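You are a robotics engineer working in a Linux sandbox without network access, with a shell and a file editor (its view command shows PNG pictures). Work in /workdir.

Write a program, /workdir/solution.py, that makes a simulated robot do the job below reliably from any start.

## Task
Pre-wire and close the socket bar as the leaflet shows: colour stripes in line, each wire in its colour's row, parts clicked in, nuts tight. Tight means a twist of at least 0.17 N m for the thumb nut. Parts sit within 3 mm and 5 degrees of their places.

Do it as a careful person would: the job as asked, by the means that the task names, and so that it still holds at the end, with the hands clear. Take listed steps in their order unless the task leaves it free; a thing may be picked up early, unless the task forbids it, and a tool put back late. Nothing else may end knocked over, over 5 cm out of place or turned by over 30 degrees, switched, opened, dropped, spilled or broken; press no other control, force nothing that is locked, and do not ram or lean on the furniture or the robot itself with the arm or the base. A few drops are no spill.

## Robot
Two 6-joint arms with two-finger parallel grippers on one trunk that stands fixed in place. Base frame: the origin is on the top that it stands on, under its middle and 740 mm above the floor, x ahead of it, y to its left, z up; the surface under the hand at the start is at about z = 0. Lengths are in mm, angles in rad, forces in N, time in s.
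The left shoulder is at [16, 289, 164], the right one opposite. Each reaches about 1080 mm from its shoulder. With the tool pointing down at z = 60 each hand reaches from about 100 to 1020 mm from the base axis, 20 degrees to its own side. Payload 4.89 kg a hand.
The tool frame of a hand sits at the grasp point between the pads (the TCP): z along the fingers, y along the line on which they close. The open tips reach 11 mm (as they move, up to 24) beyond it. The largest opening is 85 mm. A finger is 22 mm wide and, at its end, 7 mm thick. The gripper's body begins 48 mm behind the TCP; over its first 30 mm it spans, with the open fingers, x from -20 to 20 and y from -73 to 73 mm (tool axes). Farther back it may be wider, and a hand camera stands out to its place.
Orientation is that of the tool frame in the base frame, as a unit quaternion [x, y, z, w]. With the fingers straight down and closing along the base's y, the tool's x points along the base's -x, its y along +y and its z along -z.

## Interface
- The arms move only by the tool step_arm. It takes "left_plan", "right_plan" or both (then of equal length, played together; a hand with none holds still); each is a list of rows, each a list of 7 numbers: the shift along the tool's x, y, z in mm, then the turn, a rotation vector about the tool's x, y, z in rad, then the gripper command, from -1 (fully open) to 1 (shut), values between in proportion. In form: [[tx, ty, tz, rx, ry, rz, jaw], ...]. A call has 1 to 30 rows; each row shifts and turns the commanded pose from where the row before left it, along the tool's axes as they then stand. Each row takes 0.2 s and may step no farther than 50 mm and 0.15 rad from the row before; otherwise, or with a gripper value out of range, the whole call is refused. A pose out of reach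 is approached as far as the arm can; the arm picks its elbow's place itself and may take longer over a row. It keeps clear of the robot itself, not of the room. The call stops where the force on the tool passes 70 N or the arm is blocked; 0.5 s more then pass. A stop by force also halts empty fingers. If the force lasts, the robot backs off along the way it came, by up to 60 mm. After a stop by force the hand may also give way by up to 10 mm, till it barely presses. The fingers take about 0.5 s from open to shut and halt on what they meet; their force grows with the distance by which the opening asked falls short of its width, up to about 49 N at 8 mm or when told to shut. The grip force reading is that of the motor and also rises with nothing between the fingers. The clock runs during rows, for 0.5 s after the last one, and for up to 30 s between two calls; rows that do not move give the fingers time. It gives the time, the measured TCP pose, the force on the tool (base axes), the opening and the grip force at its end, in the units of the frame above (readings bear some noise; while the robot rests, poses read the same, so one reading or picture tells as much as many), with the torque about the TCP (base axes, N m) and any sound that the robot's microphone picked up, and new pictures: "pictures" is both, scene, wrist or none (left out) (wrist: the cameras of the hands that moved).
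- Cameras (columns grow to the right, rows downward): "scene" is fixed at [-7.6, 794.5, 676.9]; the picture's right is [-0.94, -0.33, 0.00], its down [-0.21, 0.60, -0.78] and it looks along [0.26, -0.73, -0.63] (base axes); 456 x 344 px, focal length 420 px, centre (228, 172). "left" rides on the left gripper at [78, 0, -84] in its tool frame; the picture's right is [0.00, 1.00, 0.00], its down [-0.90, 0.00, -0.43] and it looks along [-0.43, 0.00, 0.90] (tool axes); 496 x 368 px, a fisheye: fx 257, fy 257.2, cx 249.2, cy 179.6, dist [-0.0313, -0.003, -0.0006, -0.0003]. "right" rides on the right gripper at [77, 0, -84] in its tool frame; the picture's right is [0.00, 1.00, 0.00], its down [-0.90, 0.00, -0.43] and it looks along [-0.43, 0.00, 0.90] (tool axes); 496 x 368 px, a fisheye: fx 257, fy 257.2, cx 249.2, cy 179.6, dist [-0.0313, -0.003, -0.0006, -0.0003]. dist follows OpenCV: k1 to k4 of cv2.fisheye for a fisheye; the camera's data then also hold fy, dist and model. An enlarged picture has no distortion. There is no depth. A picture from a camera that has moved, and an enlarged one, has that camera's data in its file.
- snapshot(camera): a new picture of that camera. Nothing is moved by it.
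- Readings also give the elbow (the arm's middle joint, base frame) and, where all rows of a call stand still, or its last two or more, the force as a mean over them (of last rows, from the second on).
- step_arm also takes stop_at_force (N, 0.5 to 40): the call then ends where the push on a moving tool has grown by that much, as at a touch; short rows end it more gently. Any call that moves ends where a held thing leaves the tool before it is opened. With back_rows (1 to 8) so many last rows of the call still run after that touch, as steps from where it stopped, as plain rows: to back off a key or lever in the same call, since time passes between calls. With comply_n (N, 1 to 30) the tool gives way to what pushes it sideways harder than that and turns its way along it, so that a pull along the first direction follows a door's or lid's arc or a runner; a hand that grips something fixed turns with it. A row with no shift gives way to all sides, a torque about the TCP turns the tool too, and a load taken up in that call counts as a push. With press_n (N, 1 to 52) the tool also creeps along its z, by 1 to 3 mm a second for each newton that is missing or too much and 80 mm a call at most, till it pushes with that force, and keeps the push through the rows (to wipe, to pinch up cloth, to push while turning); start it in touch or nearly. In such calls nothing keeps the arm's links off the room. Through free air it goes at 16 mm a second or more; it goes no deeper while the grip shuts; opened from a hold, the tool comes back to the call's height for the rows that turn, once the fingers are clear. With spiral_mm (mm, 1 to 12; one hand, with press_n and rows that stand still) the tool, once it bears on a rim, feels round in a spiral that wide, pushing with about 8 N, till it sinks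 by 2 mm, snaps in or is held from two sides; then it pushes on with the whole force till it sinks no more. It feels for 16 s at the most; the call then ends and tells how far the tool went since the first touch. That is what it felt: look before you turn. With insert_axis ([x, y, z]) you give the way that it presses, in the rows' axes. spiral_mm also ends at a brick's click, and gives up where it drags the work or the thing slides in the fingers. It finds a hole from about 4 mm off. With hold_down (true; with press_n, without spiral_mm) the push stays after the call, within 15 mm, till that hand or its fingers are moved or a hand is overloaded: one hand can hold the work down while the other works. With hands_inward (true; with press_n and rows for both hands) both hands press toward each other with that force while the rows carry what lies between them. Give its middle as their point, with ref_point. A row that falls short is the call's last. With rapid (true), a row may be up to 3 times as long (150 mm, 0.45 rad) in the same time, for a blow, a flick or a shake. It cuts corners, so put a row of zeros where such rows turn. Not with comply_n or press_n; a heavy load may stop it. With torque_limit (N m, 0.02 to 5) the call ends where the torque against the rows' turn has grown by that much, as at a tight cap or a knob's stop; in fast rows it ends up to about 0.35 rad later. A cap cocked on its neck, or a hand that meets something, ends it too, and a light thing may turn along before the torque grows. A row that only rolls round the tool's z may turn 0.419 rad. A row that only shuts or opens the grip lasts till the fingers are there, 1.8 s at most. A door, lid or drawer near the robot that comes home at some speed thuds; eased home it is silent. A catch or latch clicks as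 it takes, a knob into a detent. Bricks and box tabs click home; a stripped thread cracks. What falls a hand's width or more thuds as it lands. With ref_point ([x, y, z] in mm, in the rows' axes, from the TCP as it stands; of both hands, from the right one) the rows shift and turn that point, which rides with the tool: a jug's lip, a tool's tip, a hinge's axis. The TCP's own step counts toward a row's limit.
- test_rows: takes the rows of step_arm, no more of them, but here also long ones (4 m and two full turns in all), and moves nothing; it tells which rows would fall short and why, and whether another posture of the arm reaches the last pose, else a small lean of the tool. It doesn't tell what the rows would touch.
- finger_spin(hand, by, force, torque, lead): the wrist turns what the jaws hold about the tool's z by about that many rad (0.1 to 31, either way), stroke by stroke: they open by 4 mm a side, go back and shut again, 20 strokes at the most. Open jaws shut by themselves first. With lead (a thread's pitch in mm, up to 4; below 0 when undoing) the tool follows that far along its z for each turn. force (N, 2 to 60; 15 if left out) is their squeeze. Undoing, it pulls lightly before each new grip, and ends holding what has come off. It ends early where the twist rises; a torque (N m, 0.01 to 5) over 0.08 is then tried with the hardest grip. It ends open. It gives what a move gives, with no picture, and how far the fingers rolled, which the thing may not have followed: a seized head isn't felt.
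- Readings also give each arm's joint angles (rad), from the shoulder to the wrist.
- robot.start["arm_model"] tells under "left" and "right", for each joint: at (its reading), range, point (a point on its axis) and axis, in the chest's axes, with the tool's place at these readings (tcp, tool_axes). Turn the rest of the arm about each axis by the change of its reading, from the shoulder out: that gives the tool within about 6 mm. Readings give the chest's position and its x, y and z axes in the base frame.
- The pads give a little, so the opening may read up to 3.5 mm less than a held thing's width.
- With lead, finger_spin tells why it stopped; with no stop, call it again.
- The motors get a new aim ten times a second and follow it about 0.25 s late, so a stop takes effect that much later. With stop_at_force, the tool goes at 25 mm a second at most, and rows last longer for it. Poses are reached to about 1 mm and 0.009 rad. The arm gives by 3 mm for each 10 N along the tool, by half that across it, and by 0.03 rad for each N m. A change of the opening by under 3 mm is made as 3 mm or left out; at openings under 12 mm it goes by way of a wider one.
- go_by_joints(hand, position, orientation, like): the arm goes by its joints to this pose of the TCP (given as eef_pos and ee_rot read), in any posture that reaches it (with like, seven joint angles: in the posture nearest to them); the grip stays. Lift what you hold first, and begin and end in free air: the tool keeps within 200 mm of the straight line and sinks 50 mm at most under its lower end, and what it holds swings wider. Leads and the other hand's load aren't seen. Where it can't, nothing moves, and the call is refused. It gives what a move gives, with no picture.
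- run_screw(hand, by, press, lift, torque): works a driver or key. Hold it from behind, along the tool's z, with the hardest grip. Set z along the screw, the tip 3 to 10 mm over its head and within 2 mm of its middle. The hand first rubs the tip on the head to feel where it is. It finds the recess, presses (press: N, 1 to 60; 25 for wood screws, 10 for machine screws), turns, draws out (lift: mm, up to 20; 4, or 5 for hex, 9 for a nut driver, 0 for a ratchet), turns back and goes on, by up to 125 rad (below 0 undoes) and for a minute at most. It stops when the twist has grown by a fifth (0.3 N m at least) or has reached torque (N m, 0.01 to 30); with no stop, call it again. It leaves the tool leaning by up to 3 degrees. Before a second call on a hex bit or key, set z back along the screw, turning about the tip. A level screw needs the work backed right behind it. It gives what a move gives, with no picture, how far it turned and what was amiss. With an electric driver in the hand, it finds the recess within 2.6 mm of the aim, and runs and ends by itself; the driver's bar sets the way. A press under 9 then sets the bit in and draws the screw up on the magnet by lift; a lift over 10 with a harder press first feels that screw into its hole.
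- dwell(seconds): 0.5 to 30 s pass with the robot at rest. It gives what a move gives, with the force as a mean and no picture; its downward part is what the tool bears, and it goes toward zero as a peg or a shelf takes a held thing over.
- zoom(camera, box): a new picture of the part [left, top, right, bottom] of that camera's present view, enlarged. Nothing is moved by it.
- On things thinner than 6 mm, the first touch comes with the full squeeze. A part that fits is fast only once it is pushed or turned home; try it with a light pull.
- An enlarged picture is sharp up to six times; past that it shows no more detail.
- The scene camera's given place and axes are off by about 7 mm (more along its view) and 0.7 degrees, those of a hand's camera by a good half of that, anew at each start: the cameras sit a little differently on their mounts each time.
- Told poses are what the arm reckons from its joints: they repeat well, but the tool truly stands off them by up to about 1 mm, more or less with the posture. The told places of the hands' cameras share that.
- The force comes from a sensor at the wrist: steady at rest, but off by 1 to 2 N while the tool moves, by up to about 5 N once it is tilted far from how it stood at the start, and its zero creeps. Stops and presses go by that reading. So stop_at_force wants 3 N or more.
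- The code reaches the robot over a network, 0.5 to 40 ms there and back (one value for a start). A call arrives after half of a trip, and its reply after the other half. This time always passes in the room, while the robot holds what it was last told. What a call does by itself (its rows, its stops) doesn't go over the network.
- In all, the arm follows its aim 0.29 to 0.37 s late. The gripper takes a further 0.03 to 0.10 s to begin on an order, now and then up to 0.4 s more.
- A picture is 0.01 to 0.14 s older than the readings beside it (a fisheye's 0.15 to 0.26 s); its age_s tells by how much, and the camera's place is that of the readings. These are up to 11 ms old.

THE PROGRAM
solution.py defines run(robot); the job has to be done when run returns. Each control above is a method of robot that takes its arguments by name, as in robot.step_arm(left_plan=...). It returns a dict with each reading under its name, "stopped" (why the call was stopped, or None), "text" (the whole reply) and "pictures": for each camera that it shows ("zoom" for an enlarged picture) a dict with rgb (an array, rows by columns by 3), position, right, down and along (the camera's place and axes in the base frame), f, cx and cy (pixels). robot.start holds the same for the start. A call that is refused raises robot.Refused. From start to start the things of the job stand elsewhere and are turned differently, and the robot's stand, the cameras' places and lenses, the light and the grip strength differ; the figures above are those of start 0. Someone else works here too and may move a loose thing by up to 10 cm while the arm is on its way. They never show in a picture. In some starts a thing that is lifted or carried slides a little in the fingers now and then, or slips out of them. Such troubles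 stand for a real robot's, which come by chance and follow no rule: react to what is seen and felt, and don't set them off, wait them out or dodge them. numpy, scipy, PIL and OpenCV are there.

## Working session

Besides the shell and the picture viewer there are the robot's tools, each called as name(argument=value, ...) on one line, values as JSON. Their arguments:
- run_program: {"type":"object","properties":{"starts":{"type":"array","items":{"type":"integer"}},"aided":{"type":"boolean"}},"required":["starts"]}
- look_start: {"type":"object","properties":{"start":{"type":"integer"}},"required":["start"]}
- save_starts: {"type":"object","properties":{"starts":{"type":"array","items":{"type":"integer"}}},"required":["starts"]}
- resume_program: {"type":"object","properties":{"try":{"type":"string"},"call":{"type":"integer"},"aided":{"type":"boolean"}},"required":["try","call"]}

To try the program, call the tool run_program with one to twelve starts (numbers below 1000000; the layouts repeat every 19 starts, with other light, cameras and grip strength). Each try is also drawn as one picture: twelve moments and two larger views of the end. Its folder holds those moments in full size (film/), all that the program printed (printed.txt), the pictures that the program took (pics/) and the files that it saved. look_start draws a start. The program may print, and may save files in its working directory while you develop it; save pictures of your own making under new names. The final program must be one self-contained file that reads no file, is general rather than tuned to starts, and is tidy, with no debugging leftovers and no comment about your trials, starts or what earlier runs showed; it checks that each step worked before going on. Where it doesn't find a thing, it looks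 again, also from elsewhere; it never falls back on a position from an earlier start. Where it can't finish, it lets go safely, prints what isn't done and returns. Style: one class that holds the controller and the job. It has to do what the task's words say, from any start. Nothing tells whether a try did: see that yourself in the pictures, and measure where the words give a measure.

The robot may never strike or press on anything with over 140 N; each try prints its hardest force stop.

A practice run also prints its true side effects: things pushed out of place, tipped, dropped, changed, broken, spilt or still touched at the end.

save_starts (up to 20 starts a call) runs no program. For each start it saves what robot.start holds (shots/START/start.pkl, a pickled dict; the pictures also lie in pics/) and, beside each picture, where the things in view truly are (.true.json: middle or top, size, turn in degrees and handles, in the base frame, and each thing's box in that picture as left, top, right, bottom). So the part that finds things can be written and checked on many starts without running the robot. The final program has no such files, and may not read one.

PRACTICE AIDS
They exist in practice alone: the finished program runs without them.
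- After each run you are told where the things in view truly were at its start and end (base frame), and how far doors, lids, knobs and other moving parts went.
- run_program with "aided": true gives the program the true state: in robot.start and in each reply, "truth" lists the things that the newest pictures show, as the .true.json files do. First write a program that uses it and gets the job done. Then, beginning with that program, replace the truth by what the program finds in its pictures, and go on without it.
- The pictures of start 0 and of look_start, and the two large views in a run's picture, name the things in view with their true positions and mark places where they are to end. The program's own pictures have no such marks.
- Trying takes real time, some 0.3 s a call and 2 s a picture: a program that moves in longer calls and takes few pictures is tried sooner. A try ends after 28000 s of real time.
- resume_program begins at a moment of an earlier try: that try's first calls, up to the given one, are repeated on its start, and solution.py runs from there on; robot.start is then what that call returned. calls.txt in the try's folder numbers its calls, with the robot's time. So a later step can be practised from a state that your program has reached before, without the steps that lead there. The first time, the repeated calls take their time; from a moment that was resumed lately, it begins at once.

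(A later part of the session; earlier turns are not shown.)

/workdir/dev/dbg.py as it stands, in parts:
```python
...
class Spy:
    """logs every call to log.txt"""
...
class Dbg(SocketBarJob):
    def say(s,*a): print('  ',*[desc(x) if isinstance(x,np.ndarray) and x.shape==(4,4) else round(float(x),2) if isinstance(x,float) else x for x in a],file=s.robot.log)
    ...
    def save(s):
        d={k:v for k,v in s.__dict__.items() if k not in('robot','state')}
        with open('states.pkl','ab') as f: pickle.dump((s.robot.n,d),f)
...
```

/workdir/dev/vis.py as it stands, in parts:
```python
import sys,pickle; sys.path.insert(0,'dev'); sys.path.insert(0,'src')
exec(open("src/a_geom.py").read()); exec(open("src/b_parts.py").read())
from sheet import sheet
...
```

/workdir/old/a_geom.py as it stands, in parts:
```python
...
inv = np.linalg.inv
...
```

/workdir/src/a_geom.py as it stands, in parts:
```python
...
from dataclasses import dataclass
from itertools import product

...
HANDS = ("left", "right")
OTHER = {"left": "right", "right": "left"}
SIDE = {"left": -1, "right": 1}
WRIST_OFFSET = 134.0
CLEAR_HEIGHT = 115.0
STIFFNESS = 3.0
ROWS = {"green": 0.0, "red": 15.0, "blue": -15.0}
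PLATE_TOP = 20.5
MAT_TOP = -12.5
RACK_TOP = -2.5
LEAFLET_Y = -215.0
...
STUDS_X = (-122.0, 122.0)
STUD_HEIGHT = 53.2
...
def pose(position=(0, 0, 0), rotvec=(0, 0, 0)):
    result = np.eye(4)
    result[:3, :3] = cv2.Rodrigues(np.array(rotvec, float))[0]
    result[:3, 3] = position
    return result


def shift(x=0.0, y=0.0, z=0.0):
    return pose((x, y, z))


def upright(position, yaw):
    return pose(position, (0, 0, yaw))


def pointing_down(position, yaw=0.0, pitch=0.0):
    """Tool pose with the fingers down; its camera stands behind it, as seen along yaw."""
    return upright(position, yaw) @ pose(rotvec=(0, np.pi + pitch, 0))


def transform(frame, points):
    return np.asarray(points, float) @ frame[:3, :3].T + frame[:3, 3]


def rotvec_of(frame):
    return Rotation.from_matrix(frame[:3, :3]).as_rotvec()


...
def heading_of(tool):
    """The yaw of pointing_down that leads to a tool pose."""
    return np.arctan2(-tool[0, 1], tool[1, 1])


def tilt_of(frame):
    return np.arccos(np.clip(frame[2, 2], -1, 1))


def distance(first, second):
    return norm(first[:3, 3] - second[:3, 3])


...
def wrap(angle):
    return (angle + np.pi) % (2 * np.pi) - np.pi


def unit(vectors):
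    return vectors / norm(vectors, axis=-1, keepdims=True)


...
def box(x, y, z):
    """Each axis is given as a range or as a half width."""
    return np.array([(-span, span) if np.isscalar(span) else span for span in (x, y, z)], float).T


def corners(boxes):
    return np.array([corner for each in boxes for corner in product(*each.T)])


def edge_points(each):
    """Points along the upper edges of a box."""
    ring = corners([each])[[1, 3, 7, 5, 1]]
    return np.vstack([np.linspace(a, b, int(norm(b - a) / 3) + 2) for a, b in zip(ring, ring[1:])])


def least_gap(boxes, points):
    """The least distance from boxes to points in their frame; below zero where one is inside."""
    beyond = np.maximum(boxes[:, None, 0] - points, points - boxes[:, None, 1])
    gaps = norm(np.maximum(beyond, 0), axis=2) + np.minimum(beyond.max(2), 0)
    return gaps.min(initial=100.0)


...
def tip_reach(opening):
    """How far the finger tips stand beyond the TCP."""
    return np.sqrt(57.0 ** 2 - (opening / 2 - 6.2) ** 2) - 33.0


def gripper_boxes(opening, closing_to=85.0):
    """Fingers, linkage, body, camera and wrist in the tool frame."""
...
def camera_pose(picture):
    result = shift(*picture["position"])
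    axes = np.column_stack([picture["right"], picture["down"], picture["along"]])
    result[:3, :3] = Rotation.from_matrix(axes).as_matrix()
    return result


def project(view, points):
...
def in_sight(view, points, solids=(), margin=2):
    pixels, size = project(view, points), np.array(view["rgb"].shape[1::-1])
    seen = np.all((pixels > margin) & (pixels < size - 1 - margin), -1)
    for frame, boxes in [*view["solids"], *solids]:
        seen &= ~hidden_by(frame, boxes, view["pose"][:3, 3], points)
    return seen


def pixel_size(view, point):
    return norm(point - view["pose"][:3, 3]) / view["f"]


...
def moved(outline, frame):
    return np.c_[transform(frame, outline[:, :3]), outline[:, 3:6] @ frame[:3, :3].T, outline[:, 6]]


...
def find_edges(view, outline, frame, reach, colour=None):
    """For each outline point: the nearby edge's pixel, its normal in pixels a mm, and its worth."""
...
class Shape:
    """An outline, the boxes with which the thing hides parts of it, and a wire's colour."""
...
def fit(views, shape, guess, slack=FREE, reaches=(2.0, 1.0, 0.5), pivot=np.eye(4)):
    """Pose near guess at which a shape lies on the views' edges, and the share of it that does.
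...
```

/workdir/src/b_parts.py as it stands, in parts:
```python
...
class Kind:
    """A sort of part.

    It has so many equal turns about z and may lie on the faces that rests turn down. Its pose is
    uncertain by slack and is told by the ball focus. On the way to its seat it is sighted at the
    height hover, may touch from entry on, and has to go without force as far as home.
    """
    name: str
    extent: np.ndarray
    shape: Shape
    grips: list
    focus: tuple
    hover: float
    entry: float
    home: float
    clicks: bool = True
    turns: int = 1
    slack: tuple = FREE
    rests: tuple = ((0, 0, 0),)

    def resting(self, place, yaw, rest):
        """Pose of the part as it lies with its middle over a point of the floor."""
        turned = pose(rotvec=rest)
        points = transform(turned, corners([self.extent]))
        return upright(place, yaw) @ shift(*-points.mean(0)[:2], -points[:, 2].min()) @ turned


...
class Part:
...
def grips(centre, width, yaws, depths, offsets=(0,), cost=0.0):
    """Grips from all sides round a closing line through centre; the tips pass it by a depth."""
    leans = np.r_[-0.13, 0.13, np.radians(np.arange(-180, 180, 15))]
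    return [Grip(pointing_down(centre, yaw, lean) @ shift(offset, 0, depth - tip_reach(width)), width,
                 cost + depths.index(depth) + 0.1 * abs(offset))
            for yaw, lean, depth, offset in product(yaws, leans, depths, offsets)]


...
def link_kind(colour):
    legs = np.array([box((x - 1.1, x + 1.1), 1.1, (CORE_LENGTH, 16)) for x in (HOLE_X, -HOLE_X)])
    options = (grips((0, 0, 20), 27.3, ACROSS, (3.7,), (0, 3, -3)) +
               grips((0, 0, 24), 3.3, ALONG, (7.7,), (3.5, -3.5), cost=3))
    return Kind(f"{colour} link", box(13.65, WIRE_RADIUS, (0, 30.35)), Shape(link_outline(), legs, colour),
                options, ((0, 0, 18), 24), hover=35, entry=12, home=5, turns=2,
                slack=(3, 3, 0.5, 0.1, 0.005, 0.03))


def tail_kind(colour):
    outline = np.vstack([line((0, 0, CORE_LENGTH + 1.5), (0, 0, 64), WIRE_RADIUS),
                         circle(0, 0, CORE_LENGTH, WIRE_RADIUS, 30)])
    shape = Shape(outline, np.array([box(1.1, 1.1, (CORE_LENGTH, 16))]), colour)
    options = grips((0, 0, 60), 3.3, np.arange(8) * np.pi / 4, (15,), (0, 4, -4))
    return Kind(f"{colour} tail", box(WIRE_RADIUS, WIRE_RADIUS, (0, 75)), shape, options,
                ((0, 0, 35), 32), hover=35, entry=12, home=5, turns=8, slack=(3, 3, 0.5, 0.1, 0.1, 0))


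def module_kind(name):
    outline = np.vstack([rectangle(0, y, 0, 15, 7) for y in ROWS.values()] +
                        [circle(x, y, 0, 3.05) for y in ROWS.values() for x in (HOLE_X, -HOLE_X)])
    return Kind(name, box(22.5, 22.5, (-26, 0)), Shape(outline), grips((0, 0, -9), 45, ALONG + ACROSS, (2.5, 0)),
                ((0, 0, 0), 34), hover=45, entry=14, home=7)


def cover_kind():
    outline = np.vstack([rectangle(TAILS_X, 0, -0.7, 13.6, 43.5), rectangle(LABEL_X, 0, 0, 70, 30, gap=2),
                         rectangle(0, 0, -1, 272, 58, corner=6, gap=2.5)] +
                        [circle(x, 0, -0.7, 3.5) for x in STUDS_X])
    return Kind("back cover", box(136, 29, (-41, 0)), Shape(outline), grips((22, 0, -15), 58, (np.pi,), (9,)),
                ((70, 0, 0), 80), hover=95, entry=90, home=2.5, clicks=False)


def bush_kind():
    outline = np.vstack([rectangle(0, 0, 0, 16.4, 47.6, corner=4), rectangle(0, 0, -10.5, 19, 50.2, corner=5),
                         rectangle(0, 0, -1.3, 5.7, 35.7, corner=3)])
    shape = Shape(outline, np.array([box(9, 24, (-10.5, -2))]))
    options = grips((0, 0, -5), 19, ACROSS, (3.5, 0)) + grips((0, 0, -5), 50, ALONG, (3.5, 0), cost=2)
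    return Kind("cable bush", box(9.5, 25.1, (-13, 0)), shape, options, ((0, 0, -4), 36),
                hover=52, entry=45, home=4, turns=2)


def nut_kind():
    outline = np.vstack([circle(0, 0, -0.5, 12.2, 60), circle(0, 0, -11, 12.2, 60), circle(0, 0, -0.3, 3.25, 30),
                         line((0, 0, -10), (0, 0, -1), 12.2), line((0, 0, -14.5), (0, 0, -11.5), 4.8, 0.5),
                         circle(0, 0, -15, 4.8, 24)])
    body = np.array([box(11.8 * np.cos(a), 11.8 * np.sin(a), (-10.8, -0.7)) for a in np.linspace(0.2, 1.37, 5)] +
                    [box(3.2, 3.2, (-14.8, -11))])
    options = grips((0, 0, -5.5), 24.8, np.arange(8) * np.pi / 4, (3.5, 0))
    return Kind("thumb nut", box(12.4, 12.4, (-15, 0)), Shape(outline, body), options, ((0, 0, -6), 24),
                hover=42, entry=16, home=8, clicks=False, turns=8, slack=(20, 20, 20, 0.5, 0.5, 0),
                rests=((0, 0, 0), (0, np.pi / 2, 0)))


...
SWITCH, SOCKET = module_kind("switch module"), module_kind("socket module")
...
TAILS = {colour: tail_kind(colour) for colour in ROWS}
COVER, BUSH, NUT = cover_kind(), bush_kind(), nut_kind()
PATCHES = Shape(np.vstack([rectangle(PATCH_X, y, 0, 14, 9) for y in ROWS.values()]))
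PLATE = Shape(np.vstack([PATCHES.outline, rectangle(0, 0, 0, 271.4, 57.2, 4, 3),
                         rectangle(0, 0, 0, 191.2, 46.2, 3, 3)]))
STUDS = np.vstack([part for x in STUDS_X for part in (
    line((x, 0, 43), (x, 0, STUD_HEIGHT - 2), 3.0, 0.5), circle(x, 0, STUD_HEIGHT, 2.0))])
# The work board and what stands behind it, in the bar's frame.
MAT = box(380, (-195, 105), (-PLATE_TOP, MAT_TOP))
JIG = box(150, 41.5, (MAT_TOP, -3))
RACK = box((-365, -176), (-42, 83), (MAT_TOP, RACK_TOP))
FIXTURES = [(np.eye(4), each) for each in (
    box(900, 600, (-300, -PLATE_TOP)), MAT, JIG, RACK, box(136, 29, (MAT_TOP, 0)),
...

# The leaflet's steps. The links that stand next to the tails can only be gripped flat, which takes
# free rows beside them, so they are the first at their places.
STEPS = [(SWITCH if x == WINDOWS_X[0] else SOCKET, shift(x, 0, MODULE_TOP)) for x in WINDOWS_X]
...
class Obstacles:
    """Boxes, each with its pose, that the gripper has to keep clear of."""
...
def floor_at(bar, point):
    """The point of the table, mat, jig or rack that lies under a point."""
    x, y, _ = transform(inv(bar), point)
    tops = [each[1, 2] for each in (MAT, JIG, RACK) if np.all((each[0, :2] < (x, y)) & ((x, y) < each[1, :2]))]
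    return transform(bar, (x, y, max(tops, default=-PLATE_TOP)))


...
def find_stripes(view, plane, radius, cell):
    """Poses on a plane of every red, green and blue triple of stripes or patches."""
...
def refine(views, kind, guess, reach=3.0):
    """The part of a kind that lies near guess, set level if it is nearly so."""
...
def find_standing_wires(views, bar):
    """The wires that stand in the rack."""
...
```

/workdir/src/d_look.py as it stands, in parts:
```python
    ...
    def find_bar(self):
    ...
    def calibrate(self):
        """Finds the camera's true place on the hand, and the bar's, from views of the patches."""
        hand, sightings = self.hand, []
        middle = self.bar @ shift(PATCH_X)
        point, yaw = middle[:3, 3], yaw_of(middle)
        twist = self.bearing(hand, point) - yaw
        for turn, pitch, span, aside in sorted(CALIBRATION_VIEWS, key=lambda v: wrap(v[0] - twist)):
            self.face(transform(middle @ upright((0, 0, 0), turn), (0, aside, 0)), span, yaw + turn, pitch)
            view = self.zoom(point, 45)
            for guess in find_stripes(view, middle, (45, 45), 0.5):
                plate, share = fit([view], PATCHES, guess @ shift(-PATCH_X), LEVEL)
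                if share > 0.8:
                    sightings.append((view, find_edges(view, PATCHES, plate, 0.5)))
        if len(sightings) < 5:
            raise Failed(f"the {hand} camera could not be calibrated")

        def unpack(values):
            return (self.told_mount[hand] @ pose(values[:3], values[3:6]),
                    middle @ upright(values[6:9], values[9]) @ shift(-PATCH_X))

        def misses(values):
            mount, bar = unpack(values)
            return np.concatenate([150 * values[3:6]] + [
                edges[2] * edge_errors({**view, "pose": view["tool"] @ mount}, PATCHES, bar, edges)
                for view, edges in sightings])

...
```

```bash
cd /workdir && python3 - <<'EOF'
s=open('src/a_geom.py').read()
old=s[s.index("def edge_points"):s.index("def least_gap")]
new='''def edge_points(each):
    """Points along the edges of a box."""
    return np.vstack([np.linspace(a, b, int(norm(b - a) / 3) + 2)
                      for a, b in combinations(corners([each]), 2) if np.sum(a != b) == 1])


'''
s=s.replace(old,new).replace("from itertools import product","from itertools import combinations, product")
s=s.replace("STIFFNESS = 3.0\n","STIFFNESS = 3.0\nFINGER_ROOM = 11.0\nPICK_HOVER = 55.0\nNUT_TORQUE = 0.25\n")
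open('src/a_geom.py','w').write(s)
EOF
cat > src/c_ctrl.py <<'EOF'


# ---------------------------------------------------------------- the controller

class Failed(Exception):
    """The job can't be finished."""


class Retry(Exception):
    """A step went wrong in a way that a fresh look may mend."""


class SocketBarJob:
    """One hand works at a time. Loose parts are kept in the base frame, fitted ones in the bar's
    frame and the held one in the tool's."""

    def __init__(self, robot):
        self.robot = robot
        self.state = robot.start
        self.aim = {hand: self.tool(hand) for hand in HANDS}
        self.opening = {hand: self.state[f"{hand}_opening"] for hand in HANDS}
        self.lens = {hand: dict(robot.start["pictures"][hand]) for hand in HANDS}
        self.picture_size = {h: np.array(self.lens[h].pop("rgb").shape[1::-1]) for h in HANDS}
        self.told_mount = {h: inv(self.tool(h)) @ camera_pose(self.lens[h]) for h in HANDS}
        self.mount = dict(self.told_mount)
        self.base = {h: np.array(robot.start["arm_model"][h]["point"][0][:2]) for h in HANDS}
        self.hand = self.bar = self.held = self.grip = None
        self.loose, self.fitted = [], []
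        self.clicked = False

    # ------------------------------------------------------------ motion

    def tool(self, hand=None):
        hand = hand or self.hand
        turn = Rotation.from_quat(self.state[f"{hand}_ee_rot"]).as_rotvec()
        return pose(self.state[f"{hand}_eef_pos"], turn)

    def width(self):
        return self.state[f"{self.hand}_opening"]

    def rows(self, path, step, turn):
        """Rows that lead the commanded pose straight through the poses of path."""
        jaw = float(np.clip(1 - self.opening[self.hand] / 42.5, -1, 1))
        rows, here = [], self.aim[self.hand]
        for goal in path:
            way, spin = goal[:3, 3] - here[:3, 3], rotvec_of(inv(here) @ goal)
            count = int(max(norm(way) / step, norm(spin) / turn)) + 1
            for i in range(count):
                axes = (here @ pose(rotvec=spin * i / count))[:3, :3]
                rows.append([*(way @ axes / count).tolist(), *(spin / count).tolist(), jaw])
            here = goal
        return rows

    def move(self, *path, opening=None, step=45.0, turn=0.14, rest=0, **options):
        """Runs through path and returns why the arm was stopped, or None."""
        hand = self.hand
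        if opening is not None:
            self.opening[hand] = opening
        path = path or (self.aim[hand],)
        rows = self.rows([*path] + [path[-1]] * rest, step, turn)
        for first in range(0, len(rows), 30):
            self.state = self.robot.step_arm(**{f"{hand}_plan": rows[first:first + 30]}, **options)
            stopped, text = self.state["stopped"], self.state["text"]
            self.clicked |= "heard" in text and ("snap" in text or "click" in text)
            if stopped:
                break
        self.aim[hand] = path[-1]
        if stopped or "press_n" in options or "out of reach" in text:
            self.aim[hand] = shift(z=-self.state[f"{hand}_ft_force"][2] / STIFFNESS) @ self.tool()
        if self.held and ("left the tool" in str(stopped) or self.width() < self.grip.width / 2):
            name, self.held = self.held.kind.name, None
            raise Retry(f"the {name} slipped out of the fingers")
        return stopped

    def bearing(self, hand, position):
        """Direction in which the arm points with its tool at a position."""
        x, y = position[:2] - self.base[hand]
        return np.arctan2(y, x) - SIDE[hand] * np.arcsin(min(1, WRIST_OFFSET / np.hypot(x, y)))

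    def twist(self, hand, tool):
        return abs(wrap(heading_of(tool) - self.bearing(hand, tool[:3, 3])))

    def spare_reach(self, hand, tool):
        """By how much a tool pose lies within the arm's range, roughly."""
        wrist, heel = transform(tool, [(0, 0, -260), (0, 0, -140)]) - (*self.base[hand], 0)
        return min(925 - (wrist[2] - 250) ** 2 / 950 - norm(wrist[:2]), norm(heel[:2]) - 235,
                   150 * (2.95 - self.twist(hand, tool)))

    def solids(self, but=None):
        if self.bar is None:
            return [(shift(z=PLATE_TOP), TABLE)]
        mounted = FIXTURES + [(part.pose, part.kind.extent) for part in self.fitted]
        return ([(self.bar @ frame, each) for frame, each in mounted] +
                [(part.pose, part.kind.extent) for part in self.loose if part is not but])

    def clearance(self, obstacles, tool):
        """The least gap that the gripper and its load would have at a tool pose."""
        gap = obstacles.gap(tool, gripper_boxes(max(self.opening[self.hand], self.width())))
        if self.held:
            gap = min(gap, obstacles.gap(tool @ self.held.pose, self.held.kind.extent[None]))
        return gap

    def route(self, start, goal, height):
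        """Poses from start to goal by way of a height, within the turn of the wrist."""
        base, ends = self.base[self.hand], []
        for end in (start, goal):
            out = end[:2, 3] - base
            place = base + unit(out) * np.clip(norm(out), 245, 860)
            bearing, yaw = self.bearing(self.hand, place), heading_of(end)
            lean = rotvec_of(inv(pointing_down((0, 0, 0), yaw)) @ end)
            ends.append(np.r_[place, max(height, end[2, 3]), bearing + wrap(yaw - bearing), lean])
        path = []
        for values in np.linspace(*ends, 7):
            out = values[:2] - base
            values[:2] = base + unit(out) * max(norm(out), 245)
            path.append(pointing_down(values[:3], values[3]) @ pose(rotvec=values[4:]))
        return path + [goal]

    def travel(self, goal, opening=None):
        """Goes to goal by the lowest route that is well clear of everything."""
        obstacles = Obstacles(self.solids())
        if opening is not None:
            self.opening[self.hand] = opening
        for height in range(140, 360, 25):
            path = self.route(self.aim[self.hand], goal, height)
            if min(self.clearance(obstacles, tool) for tool in path[:-1]) > 12:
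                break
        if self.move(*path, rest=2):
            raise Retry("the arm was stopped on its way")

    def swing(self, bearing):
        """Folds the arm and turns it about its base."""
        hand = self.hand
        here = self.bearing(hand, self.aim[hand][:3, 3])
        folded = pointing_down((220, WRIST_OFFSET * SIDE[hand], 350))
        path = [upright((*self.base[hand], 0), b) @ folded for b in np.linspace(here, bearing, 6)]
        self.move(*self.route(self.aim[hand], path[0], 350), *path[1:], opening=85)

    def take_over(self, hand):
        """Tucks the other arm away behind the bench and brings this one out."""
        if self.hand != hand:
            self.hand = OTHER[hand]
            self.swing(1.5 * SIDE[self.hand])
            self.hand = hand
            self.swing(-0.1 * SIDE[hand])

    # ------------------------------------------------------------ pictures

    def zoom(self, point, radius):
        """An enlarged view of a ball around a point."""
        hand = self.hand
        lens = {**self.lens[hand], "pose": self.tool() @ self.mount[hand]}
        size = self.picture_size[hand]
        half = np.clip(radius / pixel_size(lens, point), 20, 170)
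        middle = np.clip(project(lens, point), half, size - half)
        frame = [int(round(v)) for v in (*(middle - half), *(middle + half))]
        picture = self.robot.zoom(camera=hand, box=frame)["pictures"]["zoom"]
        tool = camera_pose(picture) @ inv(self.told_mount[hand])
        fingers = gripper_boxes(self.width())[:9] + box(0.5, 0.5, 0.5)
        return {**picture, "hand": hand, "tool": tool, "pose": tool @ self.mount[hand],
                "solids": [(tool, fingers)]}

    def face(self, point, span, yaw=None, pitch=0.1, above=0.2):
        """Sets the camera on a point span away, as nearly with that yaw and pitch as the arm can.

        The point then lies so far above the picture's middle, clear of the fingers.
        """
        yaw = self.bearing(self.hand, point) if yaw is None else yaw
        obstacles = Obstacles(self.solids())

        def viewpoint(turn, tip):
            tool = pointing_down((0, 0, 0), yaw + turn, pitch + tip)
            return shift(*(point - transform(tool @ self.mount[self.hand], (0, -above * span, span)))) @ tool

        def cost(option):
            tool = viewpoint(*option)
            return (abs(option[0]) + 2 * abs(option[1]) + max(0, 10 - self.spare_reach(self.hand, tool)) +
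                    max(0, 15 - self.clearance(obstacles, tool)))

        self.travel(viewpoint(*min(product(np.arange(-12, 13) * 0.25, np.arange(-6, 5) * 0.1), key=cost)))
EOF
python3 - <<'EOF'
s=open('/workdir/src/b_parts.py').read()
old=s[s.index("FIXTURES = ["):s.index("# The leaflet's steps.")]
new='''FRAME = box(136, 29, (MAT_TOP, 0))
LEAFLET = (pose((20, LEAFLET_Y, -PLATE_TOP), (0.464, 0, 0)), box(240, (-80, 0), (0, 296)))
FIXTURES = [(np.eye(4), each) for each in (TABLE, MAT, JIG, RACK, FRAME)] + [LEAFLET]
FIXTURES += [(shift(x), box(3, 3, (0, STUD_HEIGHT))) for x in STUDS_X]

'''
s=s.replace(old,new).replace("MAT = box(380","TABLE = box(900, 900, (-100, -PLATE_TOP))\nMAT = box(380")
open('/workdir/src/b_parts.py','w').write(s)
s=open('/workdir/src/d_look.py').read()
s=s.replace("self.face(transform(middle @ upright((0, 0, 0), turn), (0, aside, 0)), span, yaw + turn, pitch)","target = transform(middle @ upright((0, 0, 0), turn), (0, aside, 0))\n            self.face(target, span, yaw + turn, pitch, above=0)")
s=s.replace("find_stripes(view, middle, (45, 45), 0.5)","find_stripes(view, middle, 45, 0.5)").replace("find_edges(view, PATCHES, plate","find_edges(view, PATCHES.outline, plate").replace("mount}, PATCHES, bar","mount}, PATCHES.outline, bar")
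s+='''
    def note(self, sightings):
        """Adds what wide views, each with its aim and radius, show to the known loose parts."""
        for finder, (view, point, radius) in product((find_cover, find_modules, find_black_parts), sightings):
            for part in finder(view, shift(*point[:2], self.bar[2, 3] + MAT_TOP), 1.25 * radius):
                known = [(frame, each[None] + box(2, 2, 2)) for frame, each in self.solids()[4:]]
                if part.middle[0] > 125 and in_sight(view, part.middle[None], known).all():
                    self.loose.append(part)
                    self.say('noted', part.kind.name, part.pose, part.share)

    def survey(self):
        """Finds all loose parts anew."""
        sightings = []
        for x in (-260, -90, 80, 250, 400):
            point = transform(self.bar, (x, -45, 0))
            self.face(point, 410, pitch=0.2)
            sightings.append((self.zoom(point, 200), point, 200))
        views = []
        if not any(part.kind is TAILS["blue"] for part in self.fitted):
            point = transform(self.bar, (*RACK.mean(0)[:2], 15))
            for turn in (-0.7, 0.7):
                self.face(point, 330, self.bearing(self.hand, point) + turn, pitch=-0.2)
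                views.append(self.zoom(point, 125))
        self.loose = find_standing_wires(views, self.bar) if views else []
        for part in self.loose: self.say('wire', part.kind.name, inv(self.bar) @ part.pose, part.share)
        self.note(sightings)

    def look_around(self, point):
        """Finds the loose parts around a point anew, but for the wires."""
        point = floor_at(self.bar, point)
        self.face(point, 350, pitch=0.2)
        self.loose = [part for part in self.loose if part.kind.shape.colour or norm(part.middle - point) > 110]
        self.note([(self.zoom(point, 180), point, 180)])

    def close_up(self, kind, frame, spare=0.0):
        centre, radius = kind.focus
        return self.zoom(transform(frame, centre), radius + spare)

    def locate(self, part, views, guesses=()):
        """Refines the pose of a loose part; if it isn't there, looks where it went."""
        found = max((refine(views, part.kind, guess) for guess in (part.pose, *guesses)), key=lambda p: p.share)
        self.say('locate', part.kind.name, found.pose, found.share, 'd', distance(found.pose, part.pose))
        if found.share < 0.6:
            self.loose.remove(part)
            self.look_around(part.middle)
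            raise Retry(f"the {part.kind.name} is not where it was")
        part.pose = found.pose

    def inspect(self, part, heading=None):
        """Looks at a loose part closely, from beside the heading with which it is to be gripped."""
        kind, point = part.kind, transform(part.pose, part.kind.focus[0])
        yaw = self.bearing(self.hand, point)
        if heading is not None:
            yaw = heading - 1.3 * np.sign(wrap(heading - yaw))
        self.face(point, 215, yaw, pitch=0.0, above=0.1)
        view = self.close_up(kind, part.pose, 5)
        place = floor_at(self.bar, part.middle)
        self.locate(part, [view], [kind.resting(place, turn, rest) for rest in kind.rests[1:]
                                   for turn in np.arange(12) * np.pi / 6])
        return view

    def sight_bar(self, seat, radius, frame_edges=False):
        """Measures the bar anew around a seat, from the arm's present posture."""
        shown = [part for part in self.fitted if part.kind is COVER]
        outlines = [STUDS] if shown else [STUDS, (PLATE if frame_edges else PATCHES).outline]
        shown = shown or [part for part in self.fitted if part.kind in (SWITCH, SOCKET)]
        outlines += [moved(part.kind.shape.outline, part.pose) for part in shown]
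        spot = shift(*seat[:2, 3], shown[0].pose[2, 3] if shown else 0)
        outline = np.vstack(outlines)
        outline = outline[norm(outline[:, :2] - spot[:2, 3], axis=1) < radius]
        body = np.array([part.kind.extent + part.pose[:3, 3] - (0, 0, 1.5 * (part in shown))
                         for part in self.fitted] + [FRAME - (0, 0, 1)])
        view = self.zoom(transform(self.bar, spot[:3, 3]), radius)
        if self.held:
            view["solids"].append((view["tool"] @ self.held.pose, self.held.kind.extent[None] + box(1, 1, 1)))
        bar, share = fit([view], Shape(outline, body), self.bar, (2, 2, 0.1, 0, 0, 0.005), (2.0, 1.0, 0.6), spot)
        self.say('bar', inv(self.bar @ spot) @ bar @ spot, share)
        if share > 0.5:
            self.bar = bar

    def sight_held(self):
        """Measures how the held part sits between the fingers."""
        kind, tool = self.held.kind, self.tool()
        view = self.close_up(kind, tool @ self.held.pose)
        pivot = inv(self.held.pose) @ shift(z=15)
        found, share = fit([view], kind.shape, view["tool"] @ self.held.pose,
                           (0.5, 0.5, 0.5, 0.005, 0.005, 0.01), (1.2, 0.8, 0.6), pivot)
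        self.say('held', inv(view["tool"] @ self.held.pose @ pivot) @ found @ pivot, share)
        if share > 0.6:
            self.held.pose = inv(view["tool"]) @ found
'''
open('/workdir/src/d_look.py','w').write(s)
EOF
cat > src/e_plan.py <<'EOF'

    # ------------------------------------------------------------ planning

    def free_spot(self, but=None):
        """The point of the mat, in the bar's frame, that has the most room around it."""
        solids = [(inv(frame) @ self.bar, each[None]) for frame, each in self.solids(but)[2:]]

        def merit(point):
            room = min(least_gap(each, transform(frame, [point])) for frame, each in solids)
            return room - 0.05 * abs(transform(self.bar, point)[1])

        return max(product(range(-320, 340, 20), range(-140, 40, 20), [MAT_TOP]), key=merit)

    def grip_costs(self, kind, place, obstacles):
        """How awkward each pair of hand and grip is that can hold a part at a pose."""
        costs = {}
        for index, grip in enumerate(kind.grips):
            tool = place @ grip.tool
            lean = np.pi - tilt_of(tool)
            if lean > 0.95:
                continue
            gap = obstacles.gap(tool, gripper_boxes(grip.width + FINGER_ROOM, grip.width))
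            for hand in HANDS if gap > 0.3 else ():
                spare = min(self.spare_reach(hand, shift(z=z) @ tool) for z in (0, PICK_HOVER))
                if spare > -15:
                    costs[hand, index] = (grip.cost / 2 + 5 * lean + 0.5 * max(0, 4 - gap) +
                                          0.1 * max(0, 15 - spare) + 0.1 * self.twist(hand, tool) +
                                          0.7 * (hand != self.hand))
        return costs

    def within_reach(self, *tools):
        path, here = [], self.aim[self.hand]
        for tool in tools:
            above = shift(z=PICK_HOVER) @ tool
            path += self.route(here, above, 140)[::2] + [above, tool]
            here = above
        plan = {f"{self.hand}_plan": self.rows(path, 400, 1.5)[:30]}
        return "fall short" not in self.robot.test_rows(**plan)["text"]

    def plan(self, part, seat):
        """The grip and the goal, in the bar's frame, of a part's next move, and whether that is the
        last one. Where no grip suits both ends, the part goes by way of the mat. Brings the hand out.
        """
        kind, obstacles = part.kind, Obstacles(self.solids(part))
        here = self.grip_costs(kind, part.pose, obstacles)
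        seats = [seat @ upright((0, 0, 0), 2 * np.pi * i / kind.turns) for i in range(kind.turns)]
        goals = [(goal, self.grip_costs(kind, self.bar @ goal, obstacles)) for goal in seats]
        stages = []
        for stops in range(3):
            moves = [(here[key] + cost, key, goal) for goal, costs in goals for key, cost in costs.items()
                     if key in here]
            for cost, (hand, index), goal in sorted(moves, key=lambda move: move[0])[:12]:
                grip = kind.grips[index]
                self.take_over(hand)
                if self.within_reach(part.pose @ grip.tool, self.bar @ goal @ grip.tool):
                    self.say('plan', kind.name, hand, 'stops', stops, 'cost', cost, 'w', grip.width, 'lean', np.pi - tilt_of(part.pose @ grip.tool), np.pi - tilt_of(goal @ grip.tool), grip.tool[:3, 3], goal)
                    return grip, goal, stops == 0
            if kind.shape.colour:
                break
            if not stages:
                spot = self.free_spot(part)
                places = [kind.resting(spot, yaw, rest) for rest in kind.rests for yaw in np.arange(8) * np.pi / 4]
                stages = [(place, self.grip_costs(kind, self.bar @ place, obstacles)) for place in places]
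            onward = [min((costs[key] + cost for _, after in goals for key, cost in after.items() if key in costs),
                          default=None) for _, costs in stages]
            goals = [(place, {key: cost + rest for key, cost in costs.items()})
                     for (place, costs), rest in zip(stages, onward) if rest is not None]
        return None
EOF
cat > src/f_job.py <<'EOF'

    # ------------------------------------------------------------ handling

    def pick(self, part, grip, side_view):
        kind = part.kind
        self.travel(shift(z=PICK_HOVER) @ part.pose @ grip.tool, opening=grip.width + FINGER_ROOM)
        self.locate(part, [self.close_up(kind, part.pose, 3), side_view])
        tool = part.pose @ grip.tool
        self.move(shift(z=30) @ tool)
        if self.move(tool, step=5, rest=1, stop_at_force=10):
            raise Retry(f"a finger met something beside the {kind.name}")
        slip = inv(self.tool()) @ tool
        self.move(opening=0)
        if abs(self.width() - grip.width) > 2.5:
            raise Retry(f"the {kind.name} is not between the fingers")
        self.loose.remove(part)
        in_hand = pose(slip[:3, 3] * (1, 0, 1), rotvec_of(slip) * (0, 1, 0)) @ inv(grip.tool)
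        self.held, self.grip = Part(kind, in_hand), grip
        out = part.pose[:3, 2] if kind.shape.colour else np.array([0, 0, 1])
        self.move(shift(*(15 * out)) @ self.aim[self.hand], step=8)

    def release(self):
        """Takes the load off, lets go and draws back; returns the pose at which the part was left."""
        self.move(self.tool())
        part = Part(self.held.kind, self.tool() @ self.held.pose)
        self.held = None
        self.move(opening=self.grip.width + FINGER_ROOM)
        self.move(shift(z=PICK_HOVER) @ self.aim[self.hand], step=20, rest=1)
        return part

    def set_down(self, place):
        self.travel(shift(z=30) @ self.bar @ place @ inv(self.held.pose))
        self.sight_held()
        goal = self.bar @ place @ inv(self.held.pose)
        self.move(shift(z=6) @ goal, step=10)
        self.move(shift(z=-10) @ goal, step=1, stop_at_force=3)
        self.loose.append(self.release())

    def line_up(self, seat):
        """Brings the held part over its seat, sights both, and returns the tool's pose at the seat."""
        kind = self.held.kind
        aside = shift(y=-80 if kind is COVER else 0)
        self.travel(shift(z=kind.hover) @ self.bar @ aside @ seat @ inv(self.held.pose))
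        self.sight_bar(seat, kind.surround, frame_edges=kind in (SWITCH, SOCKET))
        self.sight_held()
        return self.bar @ seat @ inv(self.held.pose)

    def lower(self, seat):
        """Feeds the held part in as far as it goes lightly; returns the tool's pose at the seat."""
        kind = self.held.kind
        for nudge in ((0, 0), (0, 0), (0.8, 0), (-0.8, 0), (0, 0.8), (0, -0.8)):
            goal = shift(*nudge) @ self.line_up(seat)
            self.move(shift(z=kind.hover) @ goal, shift(z=kind.entry) @ goal, step=12, rest=1)
            lag = (goal - self.tool())[:2, 3]
            self.move(shift(*(0.7 * lag), -1) @ goal, step=1.5 + kind.entry / 30, stop_at_force=11)
            height = (self.tool() - goal)[2, 3]
            self.say('lowered', height, 'lag', lag, 'off', (self.tool() - goal)[:2, 3])
            if height < kind.home:
                return goal
            self.move(shift(z=kind.hover) @ goal, step=15)
        raise Failed(f"the {kind.name} does not go in")

    def push(self, goal, forces):
        """Pushes down past goal, harder each time, till something clicks."""
        for force in forces:
            if not self.clicked:
                self.move(shift(z=-force / STIFFNESS) @ goal, step=2)

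    def press_home(self, kind, seat):
        """Presses a part that stands in its seat home with the finger tips."""
        opening = 9 if kind is BUSH else 0
        top = transform(self.bar @ seat, (0, 0, kind.extent[1, 2] + tip_reach(opening)))
        tool = pointing_down(top, heading_of(self.tool()))
        self.move(shift(z=35) @ tool, opening=opening, rest=3)
        self.move(shift(z=5) @ tool, step=8)
        self.push(tool, (25, 40, 55))
        self.move(shift(z=40) @ tool, step=15, rest=1)

    def tighten(self, seat, height):
        """Spins down the nut whose top stands so high over its seat."""
        nut = shift(z=height) @ self.bar @ seat
        tool = pointing_down(transform(nut, (0, 0, tip_reach(25) - 8.5)), self.bearing(self.hand, nut[:3, 3]))
        self.travel(shift(z=30) @ tool, opening=36)
        self.move(tool, step=8, rest=1)
        for _ in range(6):
            self.state = self.robot.finger_spin(hand=self.hand, by=31, force=15, torque=NUT_TORQUE, lead=1.0)
            self.aim[self.hand] = self.tool()
            if "torque" in str(self.state["stopped"]):
                self.move(shift(z=PICK_HOVER) @ self.tool(), step=15, rest=1)
                return
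        raise Failed("a thumb nut does not get tight")

    def insert(self, seat):
        kind = self.held.kind
        self.clicked = False
        goal = self.lower(seat)
        if kind.clicks:
            self.push(goal, (20, 30, 42))
        height = (inv(self.bar @ seat) @ self.release().pose)[2, 3]
        self.say('released', height, 'clicked', self.clicked)
        if kind.clicks and not self.clicked:
            self.press_home(kind, seat)
            if not self.clicked:
                raise Failed(f"the {kind.name} does not click in")
        if kind is NUT:
            self.tighten(seat, height)
        found = refine([self.close_up(kind, self.bar @ seat)], kind, self.bar @ seat, 2.0)
        self.say('check', inv(self.bar @ seat) @ found.pose, found.share)

    # ------------------------------------------------------------ the job

    def choose(self, kind):
        """The loose part of a kind that lies farthest from the bar; looks again if none is known."""
        for hand in (self.hand, OTHER[self.hand], None):
            parts = [part for part in self.loose if part.kind is kind]
            if parts:
                return max(parts, key=lambda part: distance(part.pose, self.bar))
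            if hand:
                self.take_over(hand)
                self.survey()
        raise Failed(f"no {kind.name} is in sight")

    def install(self, kind, seat):
        for _ in range(10):
            try:
                part = self.choose(kind)
                move = self.plan(part, seat)
                view = self.inspect(part, move and heading_of(part.pose @ move[0].tool))
                move = self.plan(part, seat)
                if move is None:
                    raise Failed(f"the {kind.name} can't be gripped where it lies")
                grip, goal, last = move
                if view["hand"] != self.hand:
                    continue
                self.pick(part, grip, view)
                if last:
                    self.insert(goal)
                    self.fitted.append(Part(kind, seat))
                    return
                self.set_down(goal)
            except Retry as reason:
                print(f"Trying again: {reason}.")
                self.say('RETRY', reason)
                self.back_off()
        raise Failed(f"the {kind.name} was not fitted in ten attempts")

    def back_off(self):
        """Frees the hand and lifts it."""
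        if self.held:
            self.move(shift(z=60) @ self.tool(), step=15)
            self.set_down(self.held.kind.resting(self.free_spot(), 0, (0, 0, 0)))
        else:
            self.move(opening=min(85, max(self.width(), self.opening[self.hand] - FINGER_ROOM) + FINGER_ROOM))
            self.move(shift(z=60) @ self.tool(), step=20)

    def prepare(self):
        self.hand = "left"
        self.swing(0.1)
        self.hand = None
        self.take_over("left")
        self.find_bar()
        self.calibrate()
        self.take_over("right")
        self.calibrate()
        self.survey()

    def run(self):
        try:
            if self.bar is None:
                self.prepare()
            for kind, seat in STEPS[len(self.fitted):]:
                self.save()
                self.say('=====', len(self.fitted), kind.name)
                self.install(kind, seat)
            print("The socket bar is assembled.")
        except (Failed, Retry, self.robot.Refused) as reason:
            print(f"Stopped: {reason}. Not fitted:", ", ".join(kind.name for kind, _ in STEPS[len(self.fitted):]))
            self.say('STOPPED', reason)
            self.back_off()
        self.swing(-0.1 * SIDE[self.hand])
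EOF
python3 - <<'EOF'
s=open('/workdir/src/b_parts.py').read()
s=s.replace("    hover: float\n","    surround: float\n    hover: float\n")
s=s.replace("((0, 0, 18), 24), hover","((0, 0, 18), 24), surround=32, hover").replace("((0, 0, 35), 32), hover","((0, 0, 35), 32), surround=32, hover").replace("((0, 0, 0), 34), hover","((0, 0, 0), 34), surround=75, hover").replace("((70, 0, 0), 80), hover","((70, 0, 0), 80), surround=130, hover").replace("((0, 0, -4), 36),\n                hover","((0, 0, -4), 36),\n                surround=48, hover").replace("((0, 0, -6), 24),\n                hover","((0, 0, -6), 24),\n                surround=36, hover")
open('/workdir/src/b_parts.py','w').write(s)
EOF
cat > dev/full.py <<'EOF'
def run(robot):
  j=Dbg(Spy(robot))
  try: j.run()
  except Exception: j.say(traceback.format_exc()); print(traceback.format_exc())
EOF
cat > dev/lg.sh <<'EOF'
#!/bin/bash
# lg.sh RUN[.START] : short log without plain moves
r=${1%%.*}; s=${1#*.}; [ "$s" = "$1" ] && s='*'
for f in /workdir/runs/$(printf %03d $r)_start$s/log.txt; do echo "## $f"; grep -v "^   view" $f | awk '!/^#/ || /heard|left the|reach|passed|block|test|fing/' | cut -c1-${2:-170}; done
EOF
chmod +x dev/lg.sh; ./mk full
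```

```text
(no output)
```

run_program(starts=[0])

```text
start 0: the program ran to its end; ended at 120 s after 51 calls; force stops 0; side effects: none; picture: runs/026_start0/film.png
truly, at the start (base frame, mm): back cover middle [469.0, 19.0, 28.0], turned -87.0 degrees; switch module middle [216.0, 264.0, 21.0], turned 23.0 degrees; socket module middle [199.0, 77.0, 21.0], turned 88.0 degrees; socket module middle [324.0, 246.0, 21.0], turned -41.0 degrees; socket module middle [206.0, 388.0, 13.0], turned -147.0 degrees; green link wire middle [280.0, -232.0, 24.0], turned -90.0 degrees; green link wire middle [280.0, -286.0, 24.0], turned -90.0 degrees; green link wire middle [280.0, -340.0, 24.0], turned -90.0 degrees; blue link wire middle [325.0, -232.0, 24.0], turned -90.0 degrees; blue link wire middle [325.0, -286.0, 24.0], turned -90.0 degrees; blue link wire middle [325.0, -340.0, 24.0], turned -90.0 degrees; red link wire middle [235.0, -232.0, 24.0], turned -90.0 degrees; red link wire middle [235.0, -286.0, 24.0], turned -90.0 degrees; red link wire middle [235.0, -340.0, 24.0], turned -90.0 degrees; red tail wire middle [233.0, -380.0, 45.0], turned -90.0 degrees; green tail wire middle [278.0, -380.0, 45.0], turned -90.0 degrees
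truly, at the end (base frame, mm): back cover middle [469.0, 19.0, 28.0], turned -87.0 degrees; switch module middle [216.0, 264.0, 21.0], turned 23.0 degrees; socket module middle [199.0, 77.0, 21.0], turned 88.0 degrees; socket module middle [324.0, 246.0, 21.0], turned -41.0 degrees; socket module middle [206.0, 388.0, 13.0], turned -147.0 degrees; green link wire middle [280.0, -232.0, 24.0], turned -90.0 degrees; green link wire middle [280.0, -286.0, 24.0], turned -90.0 degrees; green link wire middle [280.0, -340.0, 24.0], turned -90.0 degrees; blue link wire middle [325.0, -232.0, 24.0], turned -90.0 degrees; blue link wire middle [325.0, -286.0, 24.0], turned -90.0 degrees; blue link wire middle [325.0, -340.0, 24.0], turned -90.0 degrees; red link wire middle [235.0, -232.0, 24.0], turned -90.0 degrees; red link wire middle [235.0, -286.0, 24.0], turned -90.0 degrees; red link wire middle [235.0, -340.0, 24.0], turned -90.0 degrees; red tail wire middle [233.0, -380.0, 45.0], turned -90.0 degrees; green tail wire middle [278.0, -380.0, 45.0], turned -90.0 degrees
Traceback (most recent call last):
  File "solution.py", line 1243, in run
    try: j.run()
         ~~~~~^^
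  File "solution.py", line 1185, in run
    self.save()
    ~~~~~~~~~^^
  File "solution.py", line 1230, in save
    with open('states.pkl','ab') as f: pickle.dump((s.robot.n,d),f)
                                       ~~~~~~~~~~~^^^^^^^^^^^^^^^^^
_pickle.PicklingError: Can't pickle <class '<run_path>.Part'>: import of module '<run_path>' failed
```

```bash
cd /workdir && ls . src dev && wc -l src/*.py dev/dbg.py dev/full.py && cat mk && cat dev/dbg.py dev/full.py
```

```text
.:
dev
mk
old
pics
runs
shots
solution.py
src
start0

dev:
a.png
ba.py
base.py
cal_left.pkl
cal_right.pkl
col1.py
dbg.py
full.py
lg.sh
link1.py
m1.png
m2.png
meas.py
mont.py
sheet.py
sv.py
t1.py
t2.py
t3.py
t4.py
t5.py
truth.py
vis.py
x.py
y.py

src:
a_geom.py
b_parts.py
c_ctrl.py
d_look.py
e_plan.py
f_job.py
  347 src/a_geom.py
  285 src/b_parts.py
  180 src/c_ctrl.py
  133 src/d_look.py
   68 src/e_plan.py
  180 src/f_job.py
   47 dev/dbg.py
    4 dev/full.py
 1244 total
#!/bin/bash
cd /workdir; cat src/[a-y]_*.py dev/dbg.py dev/$1.py > solution.py; python3 -c "import ast;ast.parse(open('solution.py').read())"


import pickle, time, sys, traceback
np.set_printoptions(precision=2,suppress=True,linewidth=170)
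def desc(T): return f"{T[:3,3]} r{np.degrees(rotvec_of(upright((0,0,0),-yaw_of(T))@T))[:2]} yaw {np.degrees(yaw_of(T)):.2f}"
class Spy:
    """logs every call to log.txt"""
    def __init__(s,robot):
        s._r=robot; s.start=robot.start; s.Refused=robot.Refused; s.n=0; s.log=open('log.txt','w',buffering=1)
    def __getattr__(s,name):
        f=getattr(s._r,name)
        def call(**k):
            r=f(**k); s.n+=1
            if name=='test_rows':
                if 'fall short' in r['text']: print(f'#{s.n} test',r['text'][:200].replace('\n',' '),file=s.log)
                return r
            if name in('zoom','snapshot'):
                if 'truth' in r: s.truth=r['truth']
                return r
            hs=[h for h in HANDS if h+'_plan' in k or k.get('hand')==h] or HANDS
            known=('time','chest','head','left_','right_','left joints','right joints','stopped','pictures')
            extra=[l for l in r['text'].split('\n') if not l.startswith(known)]
            opts={a:b for a,b in k.items() if not a.endswith('_plan') and a!='hand'}
            for h in hs:
                q=Rotation.from_quat(r[h+'_ee_rot']).as_matrix()
                print(f"#{s.n} {r['time']:.0f}s {name[:4]} {h[0]} {r[h+'_eef_pos']} y{np.degrees(np.arctan2(-q[0,1],q[1,1])):.1f} t{np.degrees(np.arccos(min(1,-q[2,2]))):.1f} F{r[h+'_ft_force']} o{r[h+'_opening']} g{r[h+'_grip_force']}",opts or '',r['stopped'] or '',*extra,file=s.log)
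            return r
        return call
class Dbg(SocketBarJob):
    def say(s,*a): print('  ',*[desc(x) if isinstance(x,np.ndarray) and x.shape==(4,4) else round(float(x),2) if isinstance(x,float) else x for x in a],file=s.robot.log)
    def zoom(s,*a,**k):
        v=super().zoom(*a,**k)
        d=dict(v); d['rgb']=cv2.imencode('.png',v['rgb'])[1]; d['hand']=s.hand; d['mount']=s.mount[s.hand]; d['bar']=s.bar; d['point']=a[0]; d['width']=s.width(); d['truth']=s.robot.__dict__.get('truth')
        pickle.dump(d,open(f'v{s.robot.n:04d}.pkl','wb')); s.say('view',s.robot.n); return v
    def save(s):
        d={k:v for k,v in s.__dict__.items() if k not in('robot','state')}
        with open('states.pkl','ab') as f: pickle.dump((s.robot.n,d),f)
    @classmethod
    def restore(cls,robot,run,n):
        import glob
        s=cls.__new__(cls); f=open(glob.glob(f'/workdir/runs/{run:03d}_*/states.pkl')[0],'rb')
        while True:
            try: m,d=pickle.load(f)
            except EOFError: break
            if m>n: break
            s.__dict__.update(d)
        s.state=robot.start; s.robot=Spy(robot); s.robot.n=n; return s
def run(robot):
  j=Dbg(Spy(robot))
  try: j.run()
  except Exception: j.say(traceback.format_exc()); print(traceback.format_exc())
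```

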